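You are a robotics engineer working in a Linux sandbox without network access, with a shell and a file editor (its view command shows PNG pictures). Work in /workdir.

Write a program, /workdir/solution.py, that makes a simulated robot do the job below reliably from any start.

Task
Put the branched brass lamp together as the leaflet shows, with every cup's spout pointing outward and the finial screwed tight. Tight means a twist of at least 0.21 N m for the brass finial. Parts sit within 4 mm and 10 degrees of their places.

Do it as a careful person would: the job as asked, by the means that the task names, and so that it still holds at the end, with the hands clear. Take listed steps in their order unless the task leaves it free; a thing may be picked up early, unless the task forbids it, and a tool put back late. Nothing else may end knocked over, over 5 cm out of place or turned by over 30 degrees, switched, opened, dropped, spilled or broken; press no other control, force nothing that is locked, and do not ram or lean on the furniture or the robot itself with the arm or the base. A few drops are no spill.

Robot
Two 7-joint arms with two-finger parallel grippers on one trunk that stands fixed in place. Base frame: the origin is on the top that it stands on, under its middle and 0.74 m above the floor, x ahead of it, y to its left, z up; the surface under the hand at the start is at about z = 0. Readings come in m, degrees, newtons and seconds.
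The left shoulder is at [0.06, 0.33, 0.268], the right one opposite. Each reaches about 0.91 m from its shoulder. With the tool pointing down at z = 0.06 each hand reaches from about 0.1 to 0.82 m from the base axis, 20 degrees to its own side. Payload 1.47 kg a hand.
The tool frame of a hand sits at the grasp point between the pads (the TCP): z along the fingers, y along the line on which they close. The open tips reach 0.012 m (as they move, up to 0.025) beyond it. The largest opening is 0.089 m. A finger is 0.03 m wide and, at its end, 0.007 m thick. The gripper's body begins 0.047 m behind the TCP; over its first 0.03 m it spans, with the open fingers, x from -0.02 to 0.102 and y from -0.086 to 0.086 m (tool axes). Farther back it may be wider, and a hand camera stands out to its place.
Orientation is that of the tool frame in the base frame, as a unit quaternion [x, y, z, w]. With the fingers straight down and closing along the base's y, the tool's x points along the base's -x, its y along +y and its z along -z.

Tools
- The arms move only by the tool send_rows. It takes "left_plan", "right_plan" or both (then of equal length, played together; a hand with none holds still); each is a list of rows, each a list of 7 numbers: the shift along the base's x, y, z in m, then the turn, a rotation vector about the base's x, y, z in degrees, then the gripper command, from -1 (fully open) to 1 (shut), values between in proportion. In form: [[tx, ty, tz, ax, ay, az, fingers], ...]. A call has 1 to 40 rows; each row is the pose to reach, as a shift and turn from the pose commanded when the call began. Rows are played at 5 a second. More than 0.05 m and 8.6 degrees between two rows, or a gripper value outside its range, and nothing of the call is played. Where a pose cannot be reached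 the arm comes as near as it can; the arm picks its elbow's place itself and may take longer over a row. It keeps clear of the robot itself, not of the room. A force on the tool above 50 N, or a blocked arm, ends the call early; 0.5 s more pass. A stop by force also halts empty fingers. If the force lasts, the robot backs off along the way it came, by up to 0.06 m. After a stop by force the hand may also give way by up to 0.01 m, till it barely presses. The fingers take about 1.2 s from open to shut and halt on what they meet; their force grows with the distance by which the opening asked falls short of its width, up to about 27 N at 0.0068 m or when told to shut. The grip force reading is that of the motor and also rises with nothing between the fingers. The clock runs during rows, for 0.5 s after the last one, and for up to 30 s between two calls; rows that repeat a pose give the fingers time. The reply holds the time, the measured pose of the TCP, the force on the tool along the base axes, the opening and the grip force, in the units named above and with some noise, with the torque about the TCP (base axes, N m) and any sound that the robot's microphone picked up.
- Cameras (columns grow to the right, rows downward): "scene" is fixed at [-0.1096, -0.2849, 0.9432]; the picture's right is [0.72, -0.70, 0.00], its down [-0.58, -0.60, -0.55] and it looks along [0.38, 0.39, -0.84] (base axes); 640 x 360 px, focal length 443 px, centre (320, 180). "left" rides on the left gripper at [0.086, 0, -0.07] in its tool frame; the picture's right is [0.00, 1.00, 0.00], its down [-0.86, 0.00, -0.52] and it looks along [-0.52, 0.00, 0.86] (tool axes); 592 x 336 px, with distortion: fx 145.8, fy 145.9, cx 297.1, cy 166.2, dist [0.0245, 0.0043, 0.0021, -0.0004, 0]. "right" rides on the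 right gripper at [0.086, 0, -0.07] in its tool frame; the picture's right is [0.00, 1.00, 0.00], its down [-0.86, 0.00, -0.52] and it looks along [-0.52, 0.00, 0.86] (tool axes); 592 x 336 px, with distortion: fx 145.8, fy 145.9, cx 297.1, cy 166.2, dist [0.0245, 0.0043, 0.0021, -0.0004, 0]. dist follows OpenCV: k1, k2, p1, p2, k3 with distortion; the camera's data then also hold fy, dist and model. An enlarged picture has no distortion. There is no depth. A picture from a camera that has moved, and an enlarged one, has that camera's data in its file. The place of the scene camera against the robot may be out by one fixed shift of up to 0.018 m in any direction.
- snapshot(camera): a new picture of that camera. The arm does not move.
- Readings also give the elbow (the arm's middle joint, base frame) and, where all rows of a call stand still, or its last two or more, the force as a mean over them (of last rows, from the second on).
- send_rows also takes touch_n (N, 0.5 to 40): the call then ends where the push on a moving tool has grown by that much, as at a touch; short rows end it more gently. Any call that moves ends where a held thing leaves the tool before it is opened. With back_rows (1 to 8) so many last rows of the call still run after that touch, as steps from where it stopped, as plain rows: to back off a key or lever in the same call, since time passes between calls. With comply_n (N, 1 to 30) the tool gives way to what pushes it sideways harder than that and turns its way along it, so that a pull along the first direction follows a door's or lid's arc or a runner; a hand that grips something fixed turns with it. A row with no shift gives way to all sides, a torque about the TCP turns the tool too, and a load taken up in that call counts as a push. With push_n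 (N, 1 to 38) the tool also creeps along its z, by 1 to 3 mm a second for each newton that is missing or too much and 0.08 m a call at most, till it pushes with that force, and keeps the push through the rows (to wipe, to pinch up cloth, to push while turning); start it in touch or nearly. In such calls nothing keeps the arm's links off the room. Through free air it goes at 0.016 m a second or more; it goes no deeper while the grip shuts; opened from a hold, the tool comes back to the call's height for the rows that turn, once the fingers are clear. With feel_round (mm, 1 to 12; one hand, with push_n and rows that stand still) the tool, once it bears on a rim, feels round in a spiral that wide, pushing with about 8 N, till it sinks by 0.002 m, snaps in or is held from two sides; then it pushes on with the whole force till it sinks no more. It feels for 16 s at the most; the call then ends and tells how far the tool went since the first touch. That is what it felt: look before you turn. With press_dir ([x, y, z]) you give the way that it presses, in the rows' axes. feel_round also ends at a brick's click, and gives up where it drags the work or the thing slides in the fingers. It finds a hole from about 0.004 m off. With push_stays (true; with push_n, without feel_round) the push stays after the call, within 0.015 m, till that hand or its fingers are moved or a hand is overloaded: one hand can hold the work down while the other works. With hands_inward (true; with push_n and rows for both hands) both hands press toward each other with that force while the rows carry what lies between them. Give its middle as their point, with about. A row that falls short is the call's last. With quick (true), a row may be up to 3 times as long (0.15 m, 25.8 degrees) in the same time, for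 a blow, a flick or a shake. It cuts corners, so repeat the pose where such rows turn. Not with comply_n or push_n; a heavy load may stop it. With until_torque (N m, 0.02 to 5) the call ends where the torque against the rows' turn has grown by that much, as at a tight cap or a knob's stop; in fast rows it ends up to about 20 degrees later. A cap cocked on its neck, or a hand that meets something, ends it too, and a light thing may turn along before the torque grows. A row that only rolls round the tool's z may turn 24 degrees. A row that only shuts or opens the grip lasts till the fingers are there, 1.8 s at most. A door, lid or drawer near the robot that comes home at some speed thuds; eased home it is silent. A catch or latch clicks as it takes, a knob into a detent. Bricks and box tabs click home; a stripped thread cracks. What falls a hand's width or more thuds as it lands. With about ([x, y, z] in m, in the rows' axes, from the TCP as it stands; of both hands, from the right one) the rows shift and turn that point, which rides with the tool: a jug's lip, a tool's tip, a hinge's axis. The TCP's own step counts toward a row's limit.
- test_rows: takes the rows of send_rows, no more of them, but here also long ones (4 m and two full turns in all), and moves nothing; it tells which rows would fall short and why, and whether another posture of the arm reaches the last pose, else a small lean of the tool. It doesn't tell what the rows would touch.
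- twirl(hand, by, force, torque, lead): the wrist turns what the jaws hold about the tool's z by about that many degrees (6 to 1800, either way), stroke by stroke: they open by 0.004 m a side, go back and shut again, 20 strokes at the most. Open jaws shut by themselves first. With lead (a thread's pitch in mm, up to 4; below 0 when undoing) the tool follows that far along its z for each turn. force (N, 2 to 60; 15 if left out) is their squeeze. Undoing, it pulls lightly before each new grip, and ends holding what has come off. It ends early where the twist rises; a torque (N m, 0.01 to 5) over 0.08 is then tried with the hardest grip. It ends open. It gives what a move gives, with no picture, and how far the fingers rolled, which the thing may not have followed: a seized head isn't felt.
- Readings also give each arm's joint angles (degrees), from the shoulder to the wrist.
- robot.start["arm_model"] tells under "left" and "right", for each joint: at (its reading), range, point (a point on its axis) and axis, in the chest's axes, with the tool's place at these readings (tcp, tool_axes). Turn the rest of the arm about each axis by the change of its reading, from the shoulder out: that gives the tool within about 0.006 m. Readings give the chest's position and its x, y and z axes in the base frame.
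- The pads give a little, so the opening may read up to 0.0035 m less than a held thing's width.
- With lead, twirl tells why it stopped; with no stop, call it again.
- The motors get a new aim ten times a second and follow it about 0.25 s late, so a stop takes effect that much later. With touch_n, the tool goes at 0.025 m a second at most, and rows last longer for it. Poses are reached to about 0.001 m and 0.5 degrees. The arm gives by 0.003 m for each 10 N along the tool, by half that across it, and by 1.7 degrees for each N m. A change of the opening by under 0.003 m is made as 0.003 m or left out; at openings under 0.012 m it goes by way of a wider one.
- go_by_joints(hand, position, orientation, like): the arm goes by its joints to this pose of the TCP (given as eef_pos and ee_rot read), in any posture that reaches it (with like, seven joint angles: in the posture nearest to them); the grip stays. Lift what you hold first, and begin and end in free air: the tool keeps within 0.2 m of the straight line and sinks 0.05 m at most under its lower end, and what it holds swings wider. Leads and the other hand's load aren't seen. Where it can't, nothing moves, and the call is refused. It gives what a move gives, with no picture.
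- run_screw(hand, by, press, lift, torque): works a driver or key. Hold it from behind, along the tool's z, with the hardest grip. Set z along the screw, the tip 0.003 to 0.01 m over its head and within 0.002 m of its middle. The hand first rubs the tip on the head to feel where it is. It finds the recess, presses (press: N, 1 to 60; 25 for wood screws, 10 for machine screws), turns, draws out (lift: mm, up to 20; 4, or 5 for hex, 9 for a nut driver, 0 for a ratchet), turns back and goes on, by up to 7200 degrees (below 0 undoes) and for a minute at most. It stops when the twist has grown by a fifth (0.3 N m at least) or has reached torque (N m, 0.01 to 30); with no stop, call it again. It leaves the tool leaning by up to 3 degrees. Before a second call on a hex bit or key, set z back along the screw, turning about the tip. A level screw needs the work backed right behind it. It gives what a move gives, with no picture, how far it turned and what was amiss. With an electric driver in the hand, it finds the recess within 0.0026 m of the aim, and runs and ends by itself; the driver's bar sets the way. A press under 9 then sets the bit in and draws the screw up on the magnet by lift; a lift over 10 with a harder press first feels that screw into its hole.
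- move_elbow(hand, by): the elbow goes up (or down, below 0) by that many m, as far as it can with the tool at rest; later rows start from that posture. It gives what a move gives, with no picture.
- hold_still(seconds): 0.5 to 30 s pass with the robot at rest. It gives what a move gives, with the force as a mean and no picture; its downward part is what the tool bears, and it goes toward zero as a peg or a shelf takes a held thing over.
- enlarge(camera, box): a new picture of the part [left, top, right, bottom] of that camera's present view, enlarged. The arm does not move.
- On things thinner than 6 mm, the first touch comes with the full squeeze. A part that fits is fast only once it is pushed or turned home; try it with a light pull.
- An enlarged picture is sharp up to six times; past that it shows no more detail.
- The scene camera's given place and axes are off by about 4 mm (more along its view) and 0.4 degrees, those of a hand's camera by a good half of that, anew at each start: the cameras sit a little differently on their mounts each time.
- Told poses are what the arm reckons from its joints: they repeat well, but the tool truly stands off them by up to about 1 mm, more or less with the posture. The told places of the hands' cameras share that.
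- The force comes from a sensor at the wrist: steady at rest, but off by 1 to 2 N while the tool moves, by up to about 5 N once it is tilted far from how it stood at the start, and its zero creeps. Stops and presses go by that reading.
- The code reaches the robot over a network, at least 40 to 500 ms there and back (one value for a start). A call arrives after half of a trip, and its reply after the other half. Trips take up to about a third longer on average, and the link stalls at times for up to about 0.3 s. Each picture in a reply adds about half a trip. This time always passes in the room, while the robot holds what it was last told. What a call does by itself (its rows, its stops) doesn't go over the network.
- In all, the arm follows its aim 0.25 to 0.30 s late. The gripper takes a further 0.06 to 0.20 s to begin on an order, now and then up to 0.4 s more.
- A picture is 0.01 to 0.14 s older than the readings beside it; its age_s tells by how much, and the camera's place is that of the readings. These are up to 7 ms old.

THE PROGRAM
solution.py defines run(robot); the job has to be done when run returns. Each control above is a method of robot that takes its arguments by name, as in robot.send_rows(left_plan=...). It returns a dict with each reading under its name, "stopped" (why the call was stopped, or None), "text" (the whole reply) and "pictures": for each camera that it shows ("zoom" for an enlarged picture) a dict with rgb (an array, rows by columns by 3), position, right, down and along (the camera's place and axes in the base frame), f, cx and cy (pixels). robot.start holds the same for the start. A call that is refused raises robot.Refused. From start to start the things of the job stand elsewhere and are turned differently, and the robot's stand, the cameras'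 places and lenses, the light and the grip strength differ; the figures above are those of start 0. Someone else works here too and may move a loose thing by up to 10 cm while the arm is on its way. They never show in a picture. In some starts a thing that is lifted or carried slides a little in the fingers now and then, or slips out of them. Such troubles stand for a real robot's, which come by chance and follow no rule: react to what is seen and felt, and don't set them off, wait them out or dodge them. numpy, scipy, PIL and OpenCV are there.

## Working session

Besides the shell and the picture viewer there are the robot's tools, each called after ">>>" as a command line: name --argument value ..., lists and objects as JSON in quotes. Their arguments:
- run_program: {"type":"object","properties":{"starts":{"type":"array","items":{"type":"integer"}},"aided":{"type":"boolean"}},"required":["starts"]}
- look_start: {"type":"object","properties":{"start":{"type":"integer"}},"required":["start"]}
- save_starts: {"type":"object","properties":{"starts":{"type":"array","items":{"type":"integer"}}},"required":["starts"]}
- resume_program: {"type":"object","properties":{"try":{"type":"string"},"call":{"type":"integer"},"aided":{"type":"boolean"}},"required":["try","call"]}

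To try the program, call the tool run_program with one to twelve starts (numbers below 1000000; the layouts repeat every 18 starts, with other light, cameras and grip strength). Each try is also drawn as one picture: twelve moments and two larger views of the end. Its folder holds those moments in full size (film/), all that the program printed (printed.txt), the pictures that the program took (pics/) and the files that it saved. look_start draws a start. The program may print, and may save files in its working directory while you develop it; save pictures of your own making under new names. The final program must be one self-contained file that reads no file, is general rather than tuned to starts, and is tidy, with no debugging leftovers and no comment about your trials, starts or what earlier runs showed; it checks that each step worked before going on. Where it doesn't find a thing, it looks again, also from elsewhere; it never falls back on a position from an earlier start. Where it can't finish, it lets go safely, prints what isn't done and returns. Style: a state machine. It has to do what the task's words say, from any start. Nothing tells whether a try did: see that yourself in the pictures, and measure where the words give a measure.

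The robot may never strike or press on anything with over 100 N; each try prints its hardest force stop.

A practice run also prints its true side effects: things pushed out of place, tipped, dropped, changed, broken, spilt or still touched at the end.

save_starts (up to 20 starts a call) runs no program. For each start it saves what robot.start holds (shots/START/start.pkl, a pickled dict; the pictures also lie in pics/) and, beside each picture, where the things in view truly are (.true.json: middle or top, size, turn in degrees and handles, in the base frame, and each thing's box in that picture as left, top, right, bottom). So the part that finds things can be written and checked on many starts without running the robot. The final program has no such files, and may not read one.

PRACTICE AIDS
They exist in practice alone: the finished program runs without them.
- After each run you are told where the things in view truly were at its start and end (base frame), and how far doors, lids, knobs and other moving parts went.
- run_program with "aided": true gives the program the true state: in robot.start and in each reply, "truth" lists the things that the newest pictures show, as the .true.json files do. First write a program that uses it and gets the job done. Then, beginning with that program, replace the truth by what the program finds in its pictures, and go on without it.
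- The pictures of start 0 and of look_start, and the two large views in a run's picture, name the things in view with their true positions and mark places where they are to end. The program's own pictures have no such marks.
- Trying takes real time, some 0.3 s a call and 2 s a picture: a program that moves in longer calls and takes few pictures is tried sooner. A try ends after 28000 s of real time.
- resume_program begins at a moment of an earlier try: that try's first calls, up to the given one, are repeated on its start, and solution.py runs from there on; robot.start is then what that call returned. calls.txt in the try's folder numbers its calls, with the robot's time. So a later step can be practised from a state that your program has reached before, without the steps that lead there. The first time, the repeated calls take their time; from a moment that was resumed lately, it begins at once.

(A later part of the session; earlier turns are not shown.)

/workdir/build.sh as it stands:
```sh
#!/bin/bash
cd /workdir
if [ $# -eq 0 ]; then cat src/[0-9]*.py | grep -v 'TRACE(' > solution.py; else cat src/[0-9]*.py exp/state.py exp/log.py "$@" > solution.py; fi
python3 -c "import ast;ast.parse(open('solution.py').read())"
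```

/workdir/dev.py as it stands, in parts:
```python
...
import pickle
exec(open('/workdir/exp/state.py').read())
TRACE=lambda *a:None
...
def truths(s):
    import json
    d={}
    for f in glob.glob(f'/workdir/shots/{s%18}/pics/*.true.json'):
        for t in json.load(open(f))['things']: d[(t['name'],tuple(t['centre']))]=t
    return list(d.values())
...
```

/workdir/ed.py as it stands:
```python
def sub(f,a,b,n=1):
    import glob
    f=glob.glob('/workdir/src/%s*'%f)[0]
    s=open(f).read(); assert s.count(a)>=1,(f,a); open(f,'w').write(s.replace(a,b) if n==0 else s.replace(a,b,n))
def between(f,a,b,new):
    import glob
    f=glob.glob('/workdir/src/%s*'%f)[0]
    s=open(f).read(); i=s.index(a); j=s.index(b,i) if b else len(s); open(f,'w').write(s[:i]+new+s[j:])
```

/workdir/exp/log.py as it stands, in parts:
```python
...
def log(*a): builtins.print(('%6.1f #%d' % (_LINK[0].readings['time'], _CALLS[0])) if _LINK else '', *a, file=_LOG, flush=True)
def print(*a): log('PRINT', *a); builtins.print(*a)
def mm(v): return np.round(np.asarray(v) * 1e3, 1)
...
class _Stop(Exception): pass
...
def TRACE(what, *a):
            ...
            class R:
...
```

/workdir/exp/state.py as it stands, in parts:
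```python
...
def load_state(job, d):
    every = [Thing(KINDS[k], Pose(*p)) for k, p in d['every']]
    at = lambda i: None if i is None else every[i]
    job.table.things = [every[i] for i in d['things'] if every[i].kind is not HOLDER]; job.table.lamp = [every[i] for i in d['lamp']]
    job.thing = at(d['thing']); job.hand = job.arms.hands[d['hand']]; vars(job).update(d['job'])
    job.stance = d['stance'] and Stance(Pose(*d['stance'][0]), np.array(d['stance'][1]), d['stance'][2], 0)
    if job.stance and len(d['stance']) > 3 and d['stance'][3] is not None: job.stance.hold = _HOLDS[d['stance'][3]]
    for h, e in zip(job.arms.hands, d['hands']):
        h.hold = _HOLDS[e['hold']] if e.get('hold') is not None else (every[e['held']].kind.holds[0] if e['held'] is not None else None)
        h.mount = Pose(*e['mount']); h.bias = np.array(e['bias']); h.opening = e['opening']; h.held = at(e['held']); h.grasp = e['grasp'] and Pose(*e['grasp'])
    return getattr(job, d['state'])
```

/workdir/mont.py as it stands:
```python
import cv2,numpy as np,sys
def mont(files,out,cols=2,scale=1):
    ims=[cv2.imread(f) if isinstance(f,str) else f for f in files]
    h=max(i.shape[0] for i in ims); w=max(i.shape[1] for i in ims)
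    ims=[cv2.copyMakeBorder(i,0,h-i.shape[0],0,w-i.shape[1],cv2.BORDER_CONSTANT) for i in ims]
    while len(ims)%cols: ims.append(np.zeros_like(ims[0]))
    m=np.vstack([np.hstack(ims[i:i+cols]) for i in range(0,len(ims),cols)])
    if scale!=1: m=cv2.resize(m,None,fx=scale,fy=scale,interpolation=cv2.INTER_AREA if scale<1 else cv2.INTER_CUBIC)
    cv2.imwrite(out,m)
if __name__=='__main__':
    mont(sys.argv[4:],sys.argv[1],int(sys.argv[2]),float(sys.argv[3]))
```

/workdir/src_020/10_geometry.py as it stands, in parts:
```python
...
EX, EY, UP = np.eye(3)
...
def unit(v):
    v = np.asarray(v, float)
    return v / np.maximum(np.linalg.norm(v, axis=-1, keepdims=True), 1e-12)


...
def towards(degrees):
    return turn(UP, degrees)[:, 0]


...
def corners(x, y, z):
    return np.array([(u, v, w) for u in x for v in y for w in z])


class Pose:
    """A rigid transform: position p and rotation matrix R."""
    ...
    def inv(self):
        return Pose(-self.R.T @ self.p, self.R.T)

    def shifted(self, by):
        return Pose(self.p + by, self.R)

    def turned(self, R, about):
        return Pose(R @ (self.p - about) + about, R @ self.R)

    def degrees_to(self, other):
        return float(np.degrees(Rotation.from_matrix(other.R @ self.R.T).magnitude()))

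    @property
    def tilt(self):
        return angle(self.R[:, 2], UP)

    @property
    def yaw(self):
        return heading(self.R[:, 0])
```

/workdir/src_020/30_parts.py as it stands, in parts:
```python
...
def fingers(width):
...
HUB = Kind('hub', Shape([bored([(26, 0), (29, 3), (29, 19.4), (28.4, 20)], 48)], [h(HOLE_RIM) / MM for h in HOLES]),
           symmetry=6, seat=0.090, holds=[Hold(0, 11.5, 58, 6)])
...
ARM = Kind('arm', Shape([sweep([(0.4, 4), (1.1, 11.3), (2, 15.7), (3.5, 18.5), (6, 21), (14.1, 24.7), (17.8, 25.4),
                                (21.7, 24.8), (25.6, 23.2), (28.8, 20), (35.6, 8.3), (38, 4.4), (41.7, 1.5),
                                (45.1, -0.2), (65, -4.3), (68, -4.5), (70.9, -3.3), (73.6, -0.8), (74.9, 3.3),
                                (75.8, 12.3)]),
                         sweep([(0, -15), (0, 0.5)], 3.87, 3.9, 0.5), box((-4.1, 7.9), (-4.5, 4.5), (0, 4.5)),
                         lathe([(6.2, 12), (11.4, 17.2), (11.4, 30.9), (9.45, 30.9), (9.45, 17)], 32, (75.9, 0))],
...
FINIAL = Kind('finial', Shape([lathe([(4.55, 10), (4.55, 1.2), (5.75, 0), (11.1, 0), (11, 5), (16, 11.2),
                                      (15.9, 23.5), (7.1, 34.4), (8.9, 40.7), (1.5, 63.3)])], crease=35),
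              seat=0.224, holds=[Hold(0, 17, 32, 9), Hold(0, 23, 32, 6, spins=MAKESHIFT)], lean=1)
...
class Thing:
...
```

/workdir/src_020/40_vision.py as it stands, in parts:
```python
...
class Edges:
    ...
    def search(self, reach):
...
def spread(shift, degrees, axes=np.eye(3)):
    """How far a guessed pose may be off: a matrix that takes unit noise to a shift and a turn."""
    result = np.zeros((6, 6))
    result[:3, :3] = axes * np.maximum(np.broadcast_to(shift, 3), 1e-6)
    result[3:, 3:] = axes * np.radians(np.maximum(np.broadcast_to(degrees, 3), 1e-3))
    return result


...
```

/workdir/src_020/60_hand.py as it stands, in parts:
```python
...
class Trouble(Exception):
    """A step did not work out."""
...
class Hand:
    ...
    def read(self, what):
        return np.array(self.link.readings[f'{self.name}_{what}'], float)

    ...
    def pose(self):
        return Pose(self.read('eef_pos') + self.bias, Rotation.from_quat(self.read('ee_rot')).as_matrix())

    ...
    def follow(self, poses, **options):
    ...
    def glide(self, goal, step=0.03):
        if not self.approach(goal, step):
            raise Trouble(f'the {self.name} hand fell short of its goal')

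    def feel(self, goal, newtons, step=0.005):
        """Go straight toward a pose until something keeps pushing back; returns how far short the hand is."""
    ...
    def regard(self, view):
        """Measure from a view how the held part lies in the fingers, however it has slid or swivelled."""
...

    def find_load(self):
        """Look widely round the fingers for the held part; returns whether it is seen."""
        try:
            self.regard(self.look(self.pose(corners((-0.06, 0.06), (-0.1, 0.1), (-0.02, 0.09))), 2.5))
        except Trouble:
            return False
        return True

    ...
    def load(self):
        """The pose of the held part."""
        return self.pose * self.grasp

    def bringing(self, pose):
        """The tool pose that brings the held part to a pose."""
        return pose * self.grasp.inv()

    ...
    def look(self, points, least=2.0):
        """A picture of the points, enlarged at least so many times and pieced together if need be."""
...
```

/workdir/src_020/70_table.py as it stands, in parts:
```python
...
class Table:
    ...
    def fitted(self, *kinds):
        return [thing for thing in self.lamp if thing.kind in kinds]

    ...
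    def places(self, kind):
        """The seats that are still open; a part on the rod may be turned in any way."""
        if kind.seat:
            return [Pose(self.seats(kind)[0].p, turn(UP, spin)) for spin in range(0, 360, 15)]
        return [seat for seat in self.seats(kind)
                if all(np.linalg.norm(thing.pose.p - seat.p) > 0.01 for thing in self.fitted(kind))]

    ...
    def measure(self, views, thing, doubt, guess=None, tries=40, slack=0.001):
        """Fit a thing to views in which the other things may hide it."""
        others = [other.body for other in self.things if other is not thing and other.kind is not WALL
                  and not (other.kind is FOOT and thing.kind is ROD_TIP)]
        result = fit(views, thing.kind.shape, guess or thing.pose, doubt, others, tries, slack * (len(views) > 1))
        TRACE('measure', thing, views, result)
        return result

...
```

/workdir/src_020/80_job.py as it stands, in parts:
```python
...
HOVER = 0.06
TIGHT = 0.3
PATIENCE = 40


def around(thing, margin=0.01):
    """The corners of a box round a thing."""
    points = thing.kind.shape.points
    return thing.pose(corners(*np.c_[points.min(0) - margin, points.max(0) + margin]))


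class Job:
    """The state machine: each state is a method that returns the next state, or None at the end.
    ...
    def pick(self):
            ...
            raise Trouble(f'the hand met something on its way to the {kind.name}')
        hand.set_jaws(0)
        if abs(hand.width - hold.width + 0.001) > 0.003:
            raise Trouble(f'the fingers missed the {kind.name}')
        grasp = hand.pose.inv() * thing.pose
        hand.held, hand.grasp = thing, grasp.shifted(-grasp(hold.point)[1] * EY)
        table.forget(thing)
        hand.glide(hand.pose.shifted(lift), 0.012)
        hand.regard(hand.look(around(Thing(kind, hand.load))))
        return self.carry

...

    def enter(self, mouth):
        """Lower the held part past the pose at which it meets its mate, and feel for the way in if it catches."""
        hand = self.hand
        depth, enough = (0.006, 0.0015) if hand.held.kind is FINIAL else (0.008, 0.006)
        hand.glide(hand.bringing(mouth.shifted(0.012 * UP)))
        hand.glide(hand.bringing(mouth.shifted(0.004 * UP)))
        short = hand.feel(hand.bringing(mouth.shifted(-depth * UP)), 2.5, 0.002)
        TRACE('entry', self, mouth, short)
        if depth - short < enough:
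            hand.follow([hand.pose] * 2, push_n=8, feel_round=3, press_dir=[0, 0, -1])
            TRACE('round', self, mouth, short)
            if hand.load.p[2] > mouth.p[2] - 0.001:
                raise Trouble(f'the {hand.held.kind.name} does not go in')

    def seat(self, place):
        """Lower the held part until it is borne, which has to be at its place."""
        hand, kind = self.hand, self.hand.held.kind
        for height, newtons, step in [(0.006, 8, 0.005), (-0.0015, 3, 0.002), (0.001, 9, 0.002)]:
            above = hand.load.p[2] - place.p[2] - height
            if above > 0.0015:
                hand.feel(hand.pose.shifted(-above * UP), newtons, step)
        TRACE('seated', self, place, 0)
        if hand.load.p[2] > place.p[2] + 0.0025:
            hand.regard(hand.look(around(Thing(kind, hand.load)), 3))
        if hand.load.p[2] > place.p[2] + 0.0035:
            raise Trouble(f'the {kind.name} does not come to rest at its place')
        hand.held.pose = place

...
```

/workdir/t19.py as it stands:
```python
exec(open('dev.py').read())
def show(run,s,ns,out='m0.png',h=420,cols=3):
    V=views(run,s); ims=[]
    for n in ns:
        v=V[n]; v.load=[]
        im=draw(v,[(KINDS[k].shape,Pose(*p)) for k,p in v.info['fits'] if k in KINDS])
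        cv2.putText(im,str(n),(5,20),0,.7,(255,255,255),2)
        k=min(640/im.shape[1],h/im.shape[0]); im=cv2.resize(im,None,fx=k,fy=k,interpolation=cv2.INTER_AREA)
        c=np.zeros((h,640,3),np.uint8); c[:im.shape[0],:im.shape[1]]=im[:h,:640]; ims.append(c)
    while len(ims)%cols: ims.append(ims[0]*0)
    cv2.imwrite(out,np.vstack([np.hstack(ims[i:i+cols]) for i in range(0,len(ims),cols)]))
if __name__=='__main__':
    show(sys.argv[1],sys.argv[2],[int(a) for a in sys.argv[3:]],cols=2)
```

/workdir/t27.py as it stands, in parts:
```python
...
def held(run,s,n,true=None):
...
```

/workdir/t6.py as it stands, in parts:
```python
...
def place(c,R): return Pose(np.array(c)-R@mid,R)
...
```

```bash
cd /workdir && python3 t19.py 020 30 74 75 76 77 && python3 -c "
exec(open('dev.py').read())
for t in truths(30):
    if 'foot' in t['name']: print(t)
"; cat runs/020_start30/printed.txt | head -50; grep -E 'fit hub|entry|round|seated|fit foot|fit tip' runs/020_start30/log.txt | cut -c1-200 | sed -n 1,200p | grep -E '^ *[0-9]' | awk '{split($2,a,"#"); if (a[2]>=180 && a[2]<=1000) print}'
```

```text
{'name': 'brass lamp foot', 'centre': [0.336, 0.062, 0.118], 'size': [0.148, 0.148, 0.236], 'yaw': -86.0, 'tilt': 0, 'foot_top_z': [0.0, 0.236], 'box': [56, 47, 242, 129]}
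pick: the arm slipped
plug: the arm does not come to rest at its place
the arm is not where it was put
set_down: go_by_joints was refused: it found no way there; nothing moved
plug: the arm does not come to rest at its place
plug: the arm does not go in
The lamp is put together and its finial is tight.
 271.9 #180    fit tip of the rod [22, 23] found 0.87 n 180 [334.5  63.2 220.5] moved [-0.4  0.2  0. ] [-0. -0.  0.]
 278.4 #183    entry off [ 0.  -0.3 -8.2] [-0.2  0.3 -0. ] short -0.2 F [ 0.8  0.9 -2. ] M [-0.02 -0.08  0.04]
 288.7 #187    seated off [ 0.5 -0.3  0.9] [-0.2  0.5  0.1] short 0.0 F [0.  0.4 0.5] M [-0.03  0.01  0.04]
 331.7 #212    fit foot [27] found 0.93 n 94 [335.5  62.  118. ] moved [ 1.  -1.2  0. ] [-0. -0. -0.]
 335.8 #215    fit hub [28] found 0.97 n 208 [333.8  61.4  99.2] moved [-1.4 -0.9 -1.6] [ 0.1 -0.1  0.5]
 338.3 #218    fit hub [28, 29] found 0.97 n 390 [333.3  61.4  99. ] moved [-0.4  0.  -0.2] [ 0.1 -0.1 -0.1]
 344.4 #221    entry off [ 0.4  0.6 -7.4] [-0.1 -0.2  0.2] short 0.4 F [ 0.   0.7 -0.9] M [0.01 0.01 0.02]
 349.2 #224    seated off [0.6 0.8 1.4] [-0.6 -0.2  0.2] short 0.0 F [-0.2  0.6  2.6] M [-0.26  0.04  0.  ]
 377.3 #245    fit foot [33] found 0.95 n 100 [335.6  61.8 118.3] moved [ 0.  -0.1  0.3] [0.1 0.  0. ]
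 381.2 #248    fit hub [34] found 0.97 n 188 [333.8  60.9  99.2] moved [ 0.4 -0.5  0.2] [0. 0. 0.]
 383.8 #253    fit hub [34, 35] found 0.98 n 339 [334.1  61.   99.7] moved [0.3 0.1 0.5] [ 0.  -0.  -0.1]
 391.0 #256    entry off [ 0.5  0.1 -8.3] [-0.1 -0.1 -0.2] short -0.1 F [-0.7  0.4 -0.8] M [-0.03 -0.12  0.02]
 394.3 #258    seated off [0.4 0.2 0.6] [ 0.1  0.3 -0.1] short 0.0 F [-0.9 -0.5  2.7] M [0.04 0.11 0.08]
 423.5 #278    fit foot [39] found 0.95 n 88 [335.5  61.6 118.2] moved [-0.  -0.4  0.2] [ 0.  -0.1  0. ]
 428.4 #281    fit hub [40] found 0.98 n 159 [334.9  61.1  99.6] moved [ 0.6  0.4 -0. ] [-0.1  0.1 -0.1]
 431.1 #286    fit hub [40, 41] found 0.95 n 278 [334.5  61.4  99.8] moved [-0.4  0.3  0.1] [-0.1 -0.   0.1]
 438.2 #289    entry off [ 0.   0.  -8.3] [0.3 0.3 0.1] short 0.2 F [-0.5  0.1 -0.8] M [ 0.01 -0.01  0.02]
 441.7 #291    seated off [-0.1  0.2  0.6] [ 0.1 -0.1 -0.1] short 0.0 F [-0.9  0.5 -0.3] M [-0.04 -0.04  0.04]
 485.5 #317    fit foot [45] found 0.94 n 88 [335.3  64.6 118.2] moved [-0.5  2.9  0.2] [ 0.1 -0.  -0. ]
 489.5 #320    fit hub [46] found 0.98 n 161 [334.   65.4  99.9] moved [-0.1  0.9  0.1] [ 0.  -0.  -0.4]
 492.0 #323    fit hub [46, 47] found 0.99 n 311 [334.1  65.3  99.9] moved [ 0.1 -0.1  0. ] [-0. -0. -0.]
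 499.2 #327    entry off [ 0.8 -0.3 -0.9] [-0.2 -0.  -0.1] short 7.0 F [ 0.7 -0.2  0. ] M [ 0.   -0.07  0.01]
 506.8 #328    call send_rows {'push_n': 8, 'feel_round': 3, 'press_dir': [0, 0, -1]} [430.5 100.5 135.1] F [0.2, 0.1, 2.2] M [0.05, -0.08, 0.04] w 0.0227 | row 2: it sank and bears again, or is held 
 506.8 #328    round off [  3.3  -0.6 -15.8] [-1.8  7.8  0.9] short 7.0 F [0.2 0.1 2.2] M [ 0.05 -0.08  0.04]
 506.8 #328    seated off [ 3.3 -0.6 -0.8] [-1.8  7.8  0.9] short 0.0 F [0.2 0.1 2.2] M [ 0.05 -0.08  0.04]
 536.6 #348    fit foot [51] found 0.97 n 90 [338.1  63.3 118. ] moved [ 2.7 -1.5 -0. ] [-0.1 -0.1 -0. ]
 540.4 #351    fit hub [52] found 0.95 n 154 [337.4  63.1  99.7] moved [ 0.4 -0.5 -0.2] [-0.   0.   0.7]
 543.0 #354    fit hub [52, 53] found 0.96 n 290 [337.6  63.3  99.5] moved [ 0.3  0.2 -0.2] [-0.  0.  0.]
 551.3 #359    entry off [-0.3 -0.6 -1. ] [ 0.3  0.1 -0.2] short 6.6 F [-0.6 -1.2  0.3] M [ 0.02 -0.03  0.02]
 556.3 #360    call send_rows {'push_n': 8, 'feel_round': 3, 'press_dir': [0, 0, -1]} [336.7 -37.8 144.3] F [-0.8, -0.2, 2.1] M [0.01, -0.01, 0.0] w 0.0227 | row 2: it sank and bears again, or is held
 556.3 #360    round off [  0.3  -1.9 -15.9] [ 3.6 -0.3  0.6] short 6.6 F [-0.8 -0.2  2.1] M [ 0.01 -0.01  0.  ]
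 556.3 #360    seated off [ 0.3 -1.9 -0.9] [ 3.6 -0.3  0.6] short 0.0 F [-0.8 -0.2  2.1] M [ 0.01 -0.01  0.  ]
 673.4 #462    fit foot [62, 63, 58] found 0.89 n 231 [335.1  63.5 118.1] moved [-3.2  0.4  0.1] [ 0.2 -0.1  0. ]
 673.4 #462    fit hub [62, 63, 58] found 0.90 n 285 [334.1  63.6  98.4] moved [-0.5 -0.5 -1.1] [-0.   0.   0.4]
 673.4 #462    fit hub [62, 63, 58] found 0.89 n 284 [334.1  63.6  98.5] moved [-0.5 -0.5 -1.1] [-0.2  0.   0.4]
 795.3 #528    fit foot [74] found 0.95 n 82 [335.6  62.1 118. ] moved [ 0.3 -1.8  0. ] [-0.  -0.1 -0. ]
 799.2 #531    fit hub [75] found 0.92 n 110 [335.   63.   99.4] moved [-0.   0.8 -0.2] [-0.  -0.   0.1]
 801.9 #534    fit hub [75, 76] found 0.95 n 206 [335.   63.7  98.9] moved [-0.1  0.7 -0.5] [-0.   0.  -0.6]
 808.5 #538    entry off [0.6 1.1 1.5] [ 0.2 -0.2  0.3] short 9.2 F [0.1 0.8 0.2] M [-0.14  0.05  0.03]
 813.6 #539    call send_rows {'push_n': 8, 'feel_round': 3, 'press_dir': [0, 0, -1]} [247.9  14.5 147.5] F [-0.2, 0.4, 1.0] M [-0.09, -0.05, -0.01] w 0.0231 | row 2: it sank and bears again, or is he
 813.6 #539    round off [ 0.1  2.  -3.3] [ 5.  -7.5  0.1] short 9.2 F [-0.2  0.4  1. ] M [-0.09 -0.05 -0.01]
 818.7 #542    seated off [-0.9  2.8  5.2] [ 5.8 -8.7  0.1] short 0.0 F [-4.7 -2.2  5.9] M [ 0.07 -0.28 -0.01]
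 896.9 #633    fit foot [81, 85, 82] found 0.97 n 218 [335.7  62.4 117.7] moved [-0.   0.4 -0.3] [ 0.1 -0.1 -0. ]
 896.9 #633    fit hub [81, 85, 82] found 0.91 n 237 [333.9  63.2  97.3] moved [-1.2 -1.1 -1.5] [0. 0. 1.]
 896.9 #633    fit hub [81, 85, 82] found 0.90 n 238 [333.9  63.2  97.5] moved [-1.2 -1.1 -1.3] [0.2 0.1 1.3]
 927.1 #645    fit foot [87] found 0.96 n 82 [335.7  62.4 118.1] moved [-0.2 -0.2  0.1] [-0.  -0.1 -0. ]
 931.1 #648    fit hub [88] found 0.91 n 123 [335.   63.2  98.9] moved [-0.  -0.8  0. ] [-0.  -0.   0.7]
 933.9 #651    fit hub [88, 89] found 0.94 n 202 [334.9  63.6  98.9] moved [-0.1  0.4  0. ] [-0.  -0.  -0.2]
 940.6 #655    entry off [-0.4  0.7  2.2] [ 0.5 -0.2  0.5] short 9.6 F [0.  0.8 0.2] M [-0.12 -0.01  0.01]
 946.5 #656    call send_rows {'push_n': 8, 'feel_round': 3, 'press_dir': [0, 0, -1]} [249.7  13.6 146.6] F [0.3, 0.9, 0.6] M [-0.14, 0.04, 0.01] w 0.0231 | row 2: it sank and bears again, or is held 
 946.5 #656    round off [ 0.5  2.3 -1.2] [ 5.4 -7.6  0.9] short 9.6 F [0.3 0.9 0.6] M [-0.14  0.04  0.01]
 956.5 #662    seated off [-0.4  2.5  1.7] [ 6.1 -8.3  1. ] short 0.0 F [-4.7 -1.6  5.3] M [ 0.08 -0.29  0.02]
1024.7 #745    fit foot [97, 98, 93] found 0.94 n 259 [334.3  64.3 117. ] moved [-1.5  1.9 -1. ] [ 0.2 -0.1  0. ]
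1024.7 #745    fit hub [97, 98, 93] found 0.86 n 231 [333.4  64.3  98.1] moved [-0.2 -1.5 -0.8] [ 0.  -0.  -0.2]
1024.7 #745    fit hub [97, 98, 93] found 0.87 n 230 [333.4  64.3  98.1] moved [-0.2 -1.5 -0.8] [ 0.1 -0.1 -0. ]
1181.9 #828    fit foot [110] found 0.94 n 84 [335.9  61.8 118.3] moved [ 1.4 -2.8  0.3] [ 0.1 -0.  -0. ]
1186.0 #831    fit hub [111] found 0.91 n 100 [336.6  60.9  99.2] moved [ 1.5 -2.4  0.3] [-0.   0.   0.4]
1188.5 #834    fit hub [111, 112] found 0.94 n 221 [336.5  60.9  99.3] moved [-0.1 -0.   0.1] [ 0.  -0.   0.4]
1196.8 #839    entry off [-0.4  0.4  0.5] [ 0.5  0.  -0.1] short 8.1 F [-0.3  0.2 -1.5] M [-0.07 -0.03  0.01]
1201.6 #840    call send_rows {'push_n': 8, 'feel_round': 3, 'press_dir': [0, 0, -1]} [248.8  13.6 147. ] F [-0.4, -0.4, 0.2] M [0.01, -0.03, -0.01] w 0.0231 | row 2: it sank and bears again, or is he
1201.6 #840    round off [ 0.8  0.6 -3.1] [ 4.3 -7.9 -0.7] short 8.1 F [-0.4 -0.4  0.2] M [ 0.01 -0.03 -0.01]
1207.8 #844    seated off [ 0.3  1.9 12.1] [ 5.3 -9.  -1.3] short 0.0 F [-1.9 -0.7  2.3] M [ 0.09 -0.17  0.04]
1220.9 #859    fit foot [115] found 0.99 n 85 [336.   61.7 118.2] moved [ 0.1 -0.3  0.2] [ 0.1 -0.  -0. ]
1224.8 #862    fit hub [116] found 0.94 n 123 [336.6  61.1  99.2] moved [-0.1  0.3 -0. ] [ 0.   0.  -0.4]
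1227.5 #865    fit hub [116, 117] found 0.94 n 219 [336.6  60.8  99.2] moved [ 0.  -0.3 -0.1] [ 0.1 -0.   0.8]
1234.1 #869    entry off [0.6 0.4 2.4] [ 0.1 -0.5  0.2] short 9.7 F [-0.7  0.2 -0.2] M [-0.06 -0.08  0.  ]
1239.2 #870    call send_rows {'push_n': 8, 'feel_round': 3, 'press_dir': [0, 0, -1]} [250.9  13.  148.9] F [-0.5, -0.2, 0.0] M [-0.03, -0.06, -0.01] w 0.0231 | row 2: it sank and bears again, or is h
1239.2 #870    round off [ 1.1  0.9 -0.4] [ 4.7 -7.7 -0.1] short 9.7 F [-0.5 -0.2  0. ] M [-0.03 -0.06 -0.01]
1314.4 #962    fit foot [125, 126, 121] found 0.93 n 233 [335.3  63.7 117.9] moved [-0.8  1.8 -0.1] [ 0.2 -0.1  0. ]
1314.4 #962    fit hub [125, 126, 121] found 0.90 n 289 [334.3  63.8  98.5] moved [-1.7  0.9 -0.7] [-0.  -0.  -0.7]
1314.4 #962    fit hub [125, 126, 121] found 0.89 n 293 [334.3  63.8  98.5] moved [-1.7  0.9 -0.7] [-0.1 -0.  -0.8]
1346.0 #974    fit foot [127] found 0.95 n 86 [336.   61.9 118.2] moved [ 0.5 -2.2  0.2] [ 0.1 -0.  -0. ]
1349.9 #977    fit hub [128] found 0.90 n 122 [336.6  61.   99.7] moved [ 0.1 -0.   0.5] [ 0.   0.  -1.5]
1352.6 #980    fit hub [128, 129] found 0.88 n 220 [336.7  60.8  99.5] moved [ 0.  -0.2 -0.2] [0. 0. 1.]
1359.3 #984    entry off [-0.2  0.5  1.1] [-0.2  0.1  0.2] short 9.4 F [-1.2 -0.1 -0.4] M [-0.04 -0.03  0.04]
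1364.1 #985    call send_rows {'push_n': 8, 'feel_round': 3, 'press_dir': [0, 0, -1]} [248.2  14.3 141.7] F [0.3, 0.4, 0.8] M [-0.09, -0.01, 0.0] w 0.0227 | row 2: it sank and bears again, or is held 
1364.1 #985    round off [ -2.5   0.5 -13.6] [ 2.4 -4.3 -0.2] short 9.4 F [0.3 0.4 0.8] M [-0.09 -0.01  0.  ]
1365.4 #986    seated off [-2.5  0.5  1.4] [ 2.3 -4.3 -0.2] short 0.0 F [0.7 0.4 0.3] M [-0.08  0.03 -0.01]
```

View /workdir/m0.png

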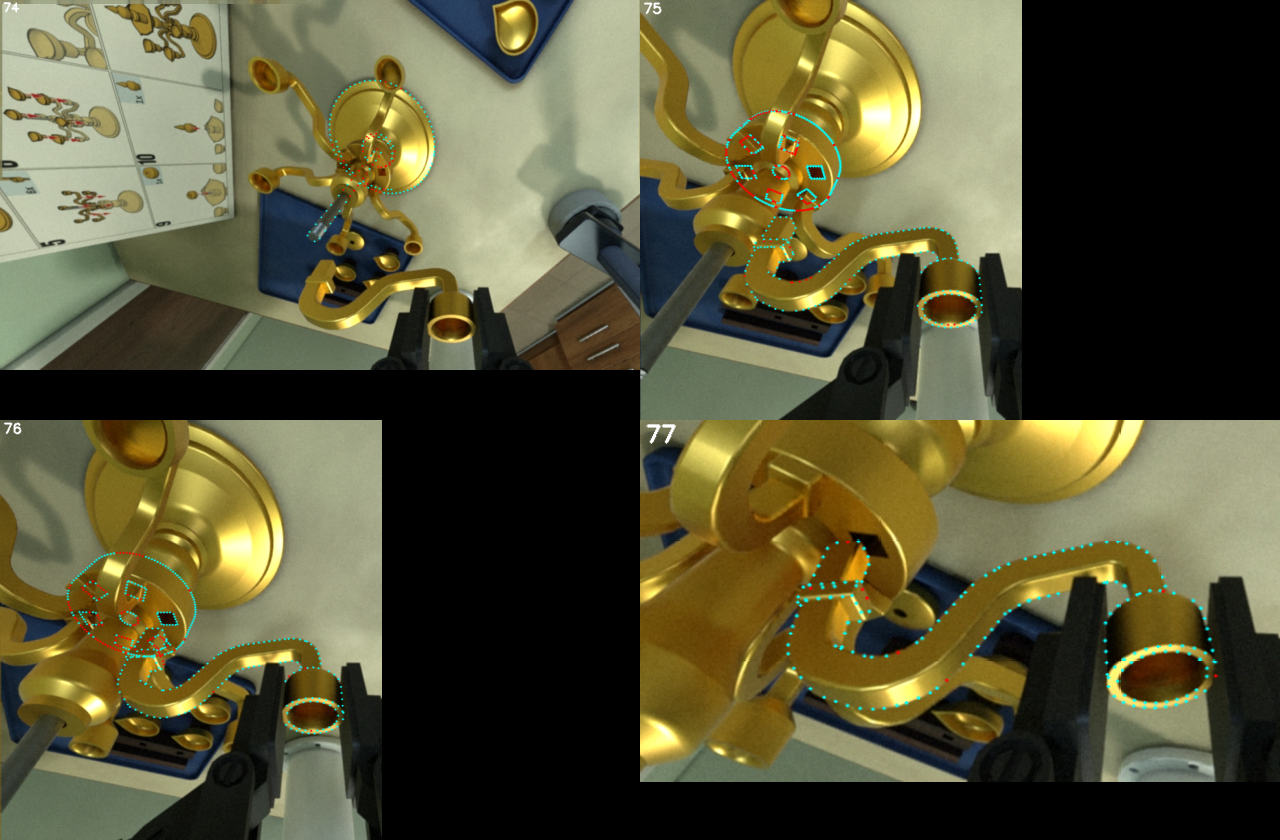

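```bash
cd /workdir && cat > mkres.py <<'E'
import sys,pickle,base64,glob
run,s,call=sys.argv[1],sys.argv[2],int(sys.argv[3])
d=glob.glob(f'/workdir/runs/{run}*_start{s}')[0]
st=[x for x in pickle.load(open(d+'/states.pkl','rb')) if x[0]==call][-1]
start=pickle.load(open(d+'/start.pkl','rb'))
start['pictures']={k:{a:b for a,b in v.items() if a!='rgb'} for k,v in start['pictures'].items()}
open('exp/res.py','w').write('RESUME = %r\n'%base64.b64encode(pickle.dumps((call,start,st[1]))).decode())
print(st[1]['state'])
E
python3 - <<'E'
s=open('/workdir/exp/state.py').read()
s=s.replace("    return getattr(job, d['state'])","""    if d['state'] in ('plug', 'thread'):
        want = job.stance.pose * job.hand.grasp
        job.stance.place = min(job.table.places(job.hand.held.kind), key=lambda p: np.linalg.norm(p.p - want.p) + 1e-4 * p.degrees_to(want))
    return getattr(job, d['state'])""")
open('/workdir/exp/state.py','w').write(s)
E
python3 mkres.py 020 30 524
cat > exp/e10.py <<'E'


def _enter(self, mouth):
    hand = self.hand
    cam = (hand.pose * hand.mount).p
    log('ray', mouth.R.T @ unit(mouth.p - cam))
    hand.glide(hand.bringing(mouth.shifted(0.012 * UP)))
    grid = sorted([(i, j) for i in range(-3, 4) for j in range(-3, 4)], key=lambda a: -np.hypot(*a))
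    for i, j in grid:
        at = mouth * Pose([0.001 * i, 0.001 * j, 0])
        hand.glide(hand.bringing(at.shifted(0.005 * UP)))
        short = hand.feel(hand.bringing(at.shifted(-0.003 * UP)), 1.5, 0.002)
        log('peck', i, j, mm(mouth.inv()(hand.load.p)), hand.read('ft_force'), hand.read('moment'))
        hand.glide(hand.pose.shifted((mouth.p[2] + 0.005 - hand.load.p[2]) * UP))
    v = hand.look(np.vstack([around(self.table.fitted(HUB)[0]), around(Thing(ARM, hand.load))]), 3)
    hand.regard(v)
    self.table.measure([v], self.table.fitted(HUB)[0], spread([0.0015, 0.0015, 0.001], [0.2, 0.2, 4]))
    raise _Stop
Job.enter = _enter
E
./build.sh exp/res.py exp/e10.py
```

```text
plug
```

>>> resume_program --try "020_start30" --call 524

```text
start 30: the program ran to its end; ended at 1091 s after 206 calls; force stops 0; side effects: lamp arm is still touched; picture: runs/021_start30/film.png
truly, at the start (base frame, m): brass lamp foot middle [0.336, 0.062, 0.118], turned -86.0 degrees; thick brass stem middle [0.432, 0.257, 0.029], turned -89.0 degrees; brass hub middle [0.432, 0.352, 0.014], turned -89.0 degrees; slim brass stem middle [0.43, 0.442, 0.034], turned -89.0 degrees; wide brass ring middle [0.327, 0.246, 0.011], turned -89.0 degrees; brass oil dish middle [0.422, -0.15, 0.016], turned -90.0 degrees; small brass bead middle [0.438, -0.255, 0.012], turned -90.0 degrees; lamp arm middle [0.26, -0.346, 0.03], turned 75.0 degrees; oil cup middle [0.26, -0.195, 0.02], turned 0.0 degrees; lamp arm middle [0.315, -0.297, 0.034], turned -90.0 degrees; oil cup middle [0.26, -0.122, 0.02], turned 0.0 degrees; lamp arm middle [0.171, -0.272, 0.009], turned -16.0 degrees; oil cup middle [0.327, -0.16, 0.02], turned 0.0 degrees; lamp arm middle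 [0.293, 0.509, 0.011], turned 64.0 degrees; oil cup middle [0.255, 0.317, 0.02], turned 1.0 degrees; lamp arm middle [0.414, 0.522, 0.019], turned 122.0 degrees
truly, at the end (base frame, m): brass lamp foot middle [0.336, 0.062, 0.118], turned -86.0 degrees; thick brass stem middle [0.336, 0.062, 0.065], turned -14.0 degrees; brass hub middle [0.335, 0.062, 0.1], turned 31.0 degrees; slim brass stem middle [0.337, 0.062, 0.14], turned -88.0 degrees; wide brass ring middle [0.327, 0.246, 0.011], turned -89.0 degrees; brass oil dish middle [0.422, -0.15, 0.016], turned -90.0 degrees; small brass bead middle [0.438, -0.255, 0.012], turned -90.0 degrees; lamp arm middle [0.281, 0.092, 0.116], turned 151.0 degrees; oil cup middle [0.26, -0.195, 0.02], turned 0.0 degrees; lamp arm middle [0.39, 0.031, 0.116], turned -29.0 degrees; oil cup middle [0.26, -0.122, 0.02], turned 0.0 degrees; lamp arm middle [0.283, 0.032, 0.138], turned -150.0 degrees; oil cup middle [0.327, -0.16, 0.02], turned 0.0 degrees; lamp arm middle [0.389, 0.094, 0.116], turned 31.0 degrees; oil cup middle [0.255, 0.317, 0.02], turned 1.0 degrees; lamp arm middle [0.337, -0.001, 0.116], turned -89.0 degrees
```

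```bash
cd /workdir && grep -E 'peck|ray|fit|regard' runs/021_start30/log.txt | cut -c1-200
```

```text
 795.3 #528    fit foot [0] found 0.95 n 83 [335.7  62.3 118. ] moved [ 0.4 -1.6  0. ] [-0.  -0.1 -0. ]
 799.2 #531    regard arm 1 found 0.91 n 180 grip [ 1.9 -0.2 16.1] moved [ 0.5  0.  -0.5] [-0.1 -0.2 -0.2] w 22.4
 799.2 #531    fit hub [1] found 0.94 n 114 [335.1  62.9  99.4] moved [-0.1  0.5 -0.1] [-0.  0. -0.]
 801.9 #534    regard arm 2 found 0.94 n 177 grip [ 2.1 -0.2 15.9] moved [ 0.2 -0.1 -0.2] [-0.1 -0.1 -0.1] w 22.4
 801.9 #534    fit hub [1, 2] found 0.95 n 203 [335.   63.6  99.2] moved [-0.1  0.6 -0.3] [-0.   0.  -0.3]
 801.9 #534 ray [-0.4668 -0.5942 -0.6549]
 808.5 #538 peck -3 -3 [-3.5 -3.7  2.2] [0.  0.6 0.5] [-0.11  0.03  0.03]
 814.3 #542 peck -3 3 [-3.6  2.7  2. ] [-0.2  0.6 -0.8] [-0.11  0.02  0.01]
 820.0 #546 peck 3 -3 [ 2.5 -3.1  1.4] [ 0.   0.7 -0.7] [-0.12  0.04  0.02]
 825.8 #550 peck 3 3 [2.7 2.7 1. ] [-0.3  1.   0.1] [-0.11 -0.01  0.04]
 831.6 #554 peck -3 -2 [-3.3 -1.9  0.1] [-0.1  0.6 -0.8] [-0.11  0.02  0.01]
 837.4 #558 peck -3 2 [-3.2  1.7  0.1] [-0.2  0.6  0.1] [-0.09  0.    0.02]
 843.4 #562 peck -2 -3 [-2.5 -2.9 -0.2] [-0.2  0.6  0.8] [-0.09 -0.01  0.03]
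 849.2 #566 peck -2 3 [-2.3  2.7 -0. ] [-0.2  0.4  0.3] [-0.07  0.    0.02]
 855.1 #570 peck 2 -3 [ 1.9 -3.1 -0.3] [-0.3  0.6  0.6] [-0.08 -0.01  0.03]
 861.1 #574 peck 2 3 [ 1.2  2.5 -0.4] [-0.2  0.2  0.3] [-0.03  0.01  0.01]
 867.0 #578 peck 3 -2 [ 2.5 -2.6 -0.2] [0.3 0.4 0.6] [-0.08 -0.11 -0.02]
 872.9 #582 peck 3 2 [ 2.4  2.2 -0.5] [0.  0.6 0.5] [-0.1   0.    0.01]
 879.0 #586 peck -3 -1 [-3.1 -1.1 -0.5] [-0.1  0.6  0.1] [-0.09 -0.01  0.02]
 885.0 #590 peck -3 1 [-3.5  0.5 -0.6] [-0.1  0.6  0.3] [-0.12  0.03  0.03]
 890.9 #594 peck -1 -3 [-1.7 -3.3 -0.6] [-0.7  0.3  0.9] [-0.05 -0.07  0.01]
 896.6 #598 peck -1 3 [-1.9  2.7 -0.5] [-0.2  1.3  0.2] [-0.17 -0.03  0.02]
 902.4 #602 peck 1 -3 [ 1.  -2.2 -0.5] [ 0.1  1.  -0.9] [-0.16  0.05  0.02]
 908.0 #606 peck 1 3 [ 0.9  3.4 -0.6] [-0.2  0.5  0.1] [-0.1   0.    0.02]
 914.0 #610 peck 3 -1 [ 2.5 -0.3 -1.5] [ 0.4 -0.1 -0.6] [-0.15  0.04 -0.04]
 921.5 #615 peck 3 1 [ 2.1  0.7 -2. ] [0.8 1.5 0.5] [-0.11 -0.08  0.02]
 927.5 #619 peck -3 0 [-3.3 -0.1 -0.4] [-0.1  0.7 -0.1] [-0.09  0.03  0.03]
 933.5 #623 peck 0 -3 [-1.1 -3.1 -0.4] [0.  0.4 0.1] [-0.07  0.    0.01]
 939.1 #627 peck 0 3 [-1.2  3.2 -0.6] [-0.1  0.9 -0.3] [-0.09  0.03  0.04]
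 943.9 #630 peck 3 0 [ 2.2  0.3 -2.1] [ 1.2  1.1 -0.6] [-0.02 -0.05  0.01]
 949.8 #634 peck -2 -2 [-2.6 -2.5 -0.7] [0.1 0.7 0.4] [-0.08  0.03  0.02]
 955.6 #638 peck -2 2 [-2.9  1.5 -0.7] [-0.3  0.6  0.6] [-0.09 -0.02  0.01]
 961.8 #642 peck 2 -2 [ 0.9 -2.  -0.4] [-0.5  0.5  0.7] [-0.06 -0.03  0.03]
 968.0 #646 peck 2 2 [ 2.   0.5 -2.3] [-0.3  1.8  0.2] [-0.05 -0.02  0.09]
 974.2 #650 peck -2 -1 [-3.  -0.9 -0.5] [-0.2  0.6  0.8] [-0.07  0.02  0.03]
 980.0 #654 peck -2 1 [-2.5  0.5 -0.6] [-0.1  0.7  0.5] [-0.1  -0.01  0.03]
 985.8 #658 peck -1 -2 [-1.5 -2.  -0.5] [-0.6  0.7  0.7] [-0.1  -0.05  0.02]
 991.7 #662 peck -1 2 [-1.8  1.6 -0.6] [0.2 1.  0.5] [-0.11 -0.01  0.03]
 997.4 #666 peck 1 -2 [ 0.2 -1.6 -0.5] [0.1 0.2 0.2] [-0.05  0.06  0.02]
1003.6 #670 peck 1 2 [ 1.2  0.9 -2.3] [-0.7  0.7  0.1] [-0.03  0.04  0.06]
1009.5 #674 peck 2 -1 [ 0.8 -0.4 -1.2] [ 0.1  0.7 -0.7] [-0.12  0.06  0.01]
1013.9 #677 peck 2 1 [ 1.7  0.5 -2.6] [ 0.3  1.  -0.4] [-0.14  0.09  0.04]
1019.9 #681 peck -2 0 [-2.6  0.2 -0.3] [0.  0.7 0.6] [-0.1  -0.02  0.01]
1025.9 #685 peck 0 -2 [-0.4 -2.5 -0.4] [-0.4  0.4  0.4] [-0.06 -0.01  0.02]
1031.6 #689 peck 0 2 [-1.   2.1 -0.3] [0.3 0.5 0.2] [-0.07  0.03  0.01]
1036.3 #692 peck 2 0 [ 2.  -0.2 -2.7] [ 1.3  1.1 -0.3] [-0.07 -0.01  0.01]
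1042.1 #696 peck -1 -1 [-1.6 -1.6 -0.4] [-0.3  0.4  0.6] [-0.06  0.01  0.03]
1048.2 #700 peck -1 1 [-1.2  0.9 -0.5] [-0.1  0.7 -0.7] [-0.11  0.04  0.01]
1054.2 #704 peck 1 -1 [ 1.3 -0.1 -2. ] [ 0.3 -0.1 -0.5] [-0.13  0.03 -0.04]
1058.8 #707 peck 1 1 [ 1.6  0.5 -2.9] [-0.4  0.9 -0.4] [-0.07  0.06  0.05]
1064.7 #711 peck -1 0 [-2.  -0.1 -0.6] [0.4 0.5 0.7] [-0.1   0.04  0.01]
1071.0 #715 peck 0 -1 [-0.9 -1.1 -0.7] [-0.4  0.5  0.6] [-0.06 -0.01  0.02]
1076.7 #719 peck 0 1 [ 0.5  0.7 -1.1] [-0.4  0.6  0.1] [-0.19  0.09  0.02]
1082.7 #723 peck 1 0 [ 1.4  0.2 -2.4] [-1.3 -0.2  0.9] [-0.14  0.04  0.01]
1088.5 #727 peck 0 0 [-0.7 -0.  -0.7] [-0.2  1.   0.5] [-0.11  0.02  0.05]
1089.8 #730    regard arm 3 found 0.91 n 184 grip [ 2.2 -0.2 14.7] moved [ 0.2  0.  -1.2] [ 1.   0.3 -0.1] w 22.7
1089.8 #730    fit hub [3] found 0.94 n 86 [335.3  64.   98.6] moved [ 0.2  0.5 -0.5] [-0.  -0.  -0.7]
```

```bash
cd /workdir && cat > t20.py <<'E'
import glob,re,collections,numpy as np
D=collections.defaultdict(list)
for f in sorted(glob.glob('runs/01[4-9]*/log.txt')+glob.glob('runs/020*/log.txt')):
    kind=None
    for l in open(f):
        m=re.search(r'STATE (plug|thread) (\w+) ([a-z ]+) \d+ cpu',l)
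        if m: kind=m.group(3)
        m=re.search(r' entry off \[([^\]]*)\].* short (\S+)',l)
        if m: D[kind].append([float(x) for x in m.group(1).split()])
for k,v in D.items():
    v=np.array(v); print(k,len(v),'xy rms',np.sqrt((v[:,:2]**2).mean(0)).round(2), 'not in:',np.sort(v[v[:,2]>-(5 if k=='finial' else 7),2]))
E
python3 t20.py
```

```text
thick stem 28 xy rms [0.36 0.28] not in: [-6.3 -6.3 -6.1 -6.  -5.9 -5.2 -2.2]
hub 30 xy rms [0.35 0.27] not in: [-6.6 -6.1 -6.  -5.8 -5.7 -5.6 -5.  -3.5]
slim stem 29 xy rms [0.36 0.39] not in: [-6.3 -6.2 -6.1 -5.6 -5.6]
arm 170 xy rms [0.37 0.35] not in: [-6.9 -6.9 -6.9 -6.7 -6.6 -6.6 -6.5 -6.5 -6.4 -6.3 -6.3 -6.2 -6.1 -6.1
 -6.1 -6.1 -5.9 -5.9 -5.9 -5.8 -5.7 -5.7 -5.7 -5.6 -5.6 -5.5 -5.5 -5.4
 -5.1 -5.1 -5.  -4.7 -4.6 -4.4 -3.4 -2.8 -2.4 -1.6 -1.4 -1.2 -1.1 -1.1
 -1.  -1.  -0.9 -0.9 -0.9 -0.8 -0.8 -0.7 -0.7 -0.6 -0.5 -0.5 -0.5 -0.4
 -0.3 -0.2 -0.1 -0.   0.1  0.1  0.3  0.3  0.4  0.5  0.5  0.7  0.8  1.1
  1.5  2.2  2.4]
cup 154 xy rms [0.4  0.32] not in: [-6.5 -6.4 -6.3 -6.2 -6.2 -6.2 -6.2 -6.2 -6.1 -6.1 -6.  -6.  -5.9 -5.8
 -5.8 -5.8 -5.7 -5.6 -5.3 -5.  -3.6 -3.4 -3.4 -3.1 -2.6 -2.6 -1.8 -1.6
 -1.3]
ring 21 xy rms [0.39 0.25] not in: [-6.9 -6.  -5.2 -3.6 -3.5 -3.5 -2.8 -2.8 -2.7 -2.5 -2.4 -2.  -0.4]
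dish 21 xy rms [0.36 0.27] not in: [-6.  -5.7 -2.6 -2.1]
bead 21 xy rms [0.31 0.35] not in: [-6.9 -6.8 -6.4 -5.2 -3.9 -3.3 -3.  -2.3 -2.3]
finial 21 xy rms [0.27 0.46] not in: [-4.2 -4.  -3.7 -3.5 -3.4 -3.2 -3.2 -3.2 -3.1 -3.  -2.9 -2.8 -2.8 -2.7
 -2.4 -2.2 -2. ]
```

```bash
cd /workdir && cat ed.py && python3 - <<'E'
exec(open('ed.py').read())
between('80', '    def enter(self, mouth):', '    def seat(self, place):', '''    def dip(self, mouth, depth):
        """Lower the held part gently past the pose at which it meets its mate; returns how far it gets in."""
        hand = self.hand
        hand.glide(hand.bringing(mouth.shifted(0.004 * UP)))
        short = hand.feel(hand.bringing(mouth.shifted(-depth * UP)), 2.5, 0.002)
        TRACE('entry', self, mouth, short)
        return depth - short

    def enter(self, mouth):
        """Bring the held part into its mate, and feel for the way in if it catches."""
        hand, kind = self.hand, self.hand.held.kind
        depth, enough = (0.006, 0.0015) if kind is FINIAL else (0.008, 0.006)
        hand.glide(hand.bringing(mouth.shifted(0.012 * UP)))
        if self.dip(mouth, depth) >= enough:
            return
        if kind is ARM:
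            self.peck(mouth, depth)
        else:
            hand.follow([hand.pose] * 2, push_n=8, feel_round=3, press_dir=[0, 0, -1])
        TRACE('round', self, mouth, 0)
        if hand.load.p[2] > mouth.p[2] - (PEG_IN if kind is ARM else 0.001):
            raise Trouble(f'the {kind.name} does not go in')

    def peck(self, mouth, depth):
        """Try the peg of the held arm at spots round its hole; a steady push would swivel the arm in the fingers."""
        hand = self.hand
        spots = [mouth.shifted(0.0015 * ring * mouth.R @ towards(way))
                 for ring in (1, 2) for way in range(0, 360, 60 // ring)]
        hand.check_load()
        while spots and hand.load.p[2] > mouth.p[2] - PEG_IN:
            hand.glide(hand.pose.shifted(0.004 * UP))
            self.dip(spots.pop(0), depth)
            hand.check_load()

''')
sub('80', '''        if hand.load.p[2] > place.p[2] + 0.0025:
            hand.regard(hand.look(around(Thing(kind, hand.load)), 3))
''', '''        if kind is ARM or hand.load.p[2] > place.p[2] + 0.0025:
            hand.check_load()
''')
sub('80', '''        hand.regard(hand.look(around(Thing(kind, hand.load))))
''', '''        hand.check_load(2)
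''')
sub('80', '''TIGHT = 0.3
''', '''PEG_IN = 0.0035
TIGHT = 0.3
''')
sub('80', '''def around(thing, margin=0.01):
    """The corners of a box round a thing."""
    points = thing.kind.shape.points
    return thing.pose(corners(*np.c_[points.min(0) - margin, points.max(0) + margin]))


''', '')
sub('30', '''    @property
    def points(self):
        return self.pose(self.kind.cloud)
''', '''    @property
    def points(self):
        return self.pose(self.kind.cloud)


def around(thing, margin=0.01):
    """The corners of a box round a thing."""
    points = thing.kind.shape.points
    return thing.pose(corners(*np.c_[points.min(0) - margin, points.max(0) + margin]))
''')
sub('60', '''    def find_load(self):
''', '''    def check_load(self, least=3):
        """Look at the held part and measure it anew."""
        self.regard(self.look(around(Thing(self.held.kind, self.load)), least))

    def find_load(self):
''')
E
sed -n '/def dip/,/def leave/p' src/80*.py
cat > exp/e11.py <<'E'


STOP = lambda job, state: state in ('choose', 'recover', 'survey')
E
./build.sh exp/res.py exp/e11.py
```

```text
def sub(f,a,b,n=1):
    import glob
    f=glob.glob('/workdir/src/%s*'%f)[0]
    s=open(f).read(); assert s.count(a)>=1,(f,a); open(f,'w').write(s.replace(a,b) if n==0 else s.replace(a,b,n))
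def between(f,a,b,new):
    import glob
    f=glob.glob('/workdir/src/%s*'%f)[0]
    s=open(f).read(); i=s.index(a); j=s.index(b,i) if b else len(s); open(f,'w').write(s[:i]+new+s[j:])
    def dip(self, mouth, depth):
        """Lower the held part gently past the pose at which it meets its mate; returns how far it gets in."""
        hand = self.hand
        hand.glide(hand.bringing(mouth.shifted(0.004 * UP)))
        short = hand.feel(hand.bringing(mouth.shifted(-depth * UP)), 2.5, 0.002)
        TRACE('entry', self, mouth, short)
        return depth - short

    def enter(self, mouth):
        """Bring the held part into its mate, and feel for the way in if it catches."""
        hand, kind = self.hand, self.hand.held.kind
        depth, enough = (0.006, 0.0015) if kind is FINIAL else (0.008, 0.006)
        hand.glide(hand.bringing(mouth.shifted(0.012 * UP)))
        if self.dip(mouth, depth) >= enough:
            return
        if kind is ARM:
            self.peck(mouth, depth)
        else:
            hand.follow([hand.pose] * 2, push_n=8, feel_round=3, press_dir=[0, 0, -1])
        TRACE('round', self, mouth, 0)
        if hand.load.p[2] > mouth.p[2] - (PEG_IN if kind is ARM else 0.001):
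            raise Trouble(f'the {kind.name} does not go in')

    def peck(self, mouth, depth):
        """Try the peg of the held arm at spots round its hole; a steady push would swivel the arm in the fingers."""
        hand = self.hand
        spots = [mouth.shifted(0.0015 * ring * mouth.R @ towards(way))
                 for ring in (1, 2) for way in range(0, 360, 60 // ring)]
        hand.check_load()
        while spots and hand.load.p[2] > mouth.p[2] - PEG_IN:
            hand.glide(hand.pose.shifted(0.004 * UP))
            self.dip(spots.pop(0), depth)
            hand.check_load()

    def seat(self, place):
        """Lower the held part until it is borne, which has to be at its place."""
        hand, kind = self.hand, self.hand.held.kind
        for height, newtons, step in [(0.006, 8, 0.005), (-0.0015, 3, 0.002), (0.001, 9, 0.002)]:
            above = hand.load.p[2] - place.p[2] - height
            if above > 0.0015:
                hand.feel(hand.pose.shifted(-above * UP), newtons, step)
        TRACE('seated', self, place, 0)
        if kind is ARM or hand.load.p[2] > place.p[2] + 0.0025:
            hand.check_load()
        if hand.load.p[2] > place.p[2] + 0.0035:
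            raise Trouble(f'the {kind.name} does not come to rest at its place')
        hand.held.pose = place

    def leave(self):
```

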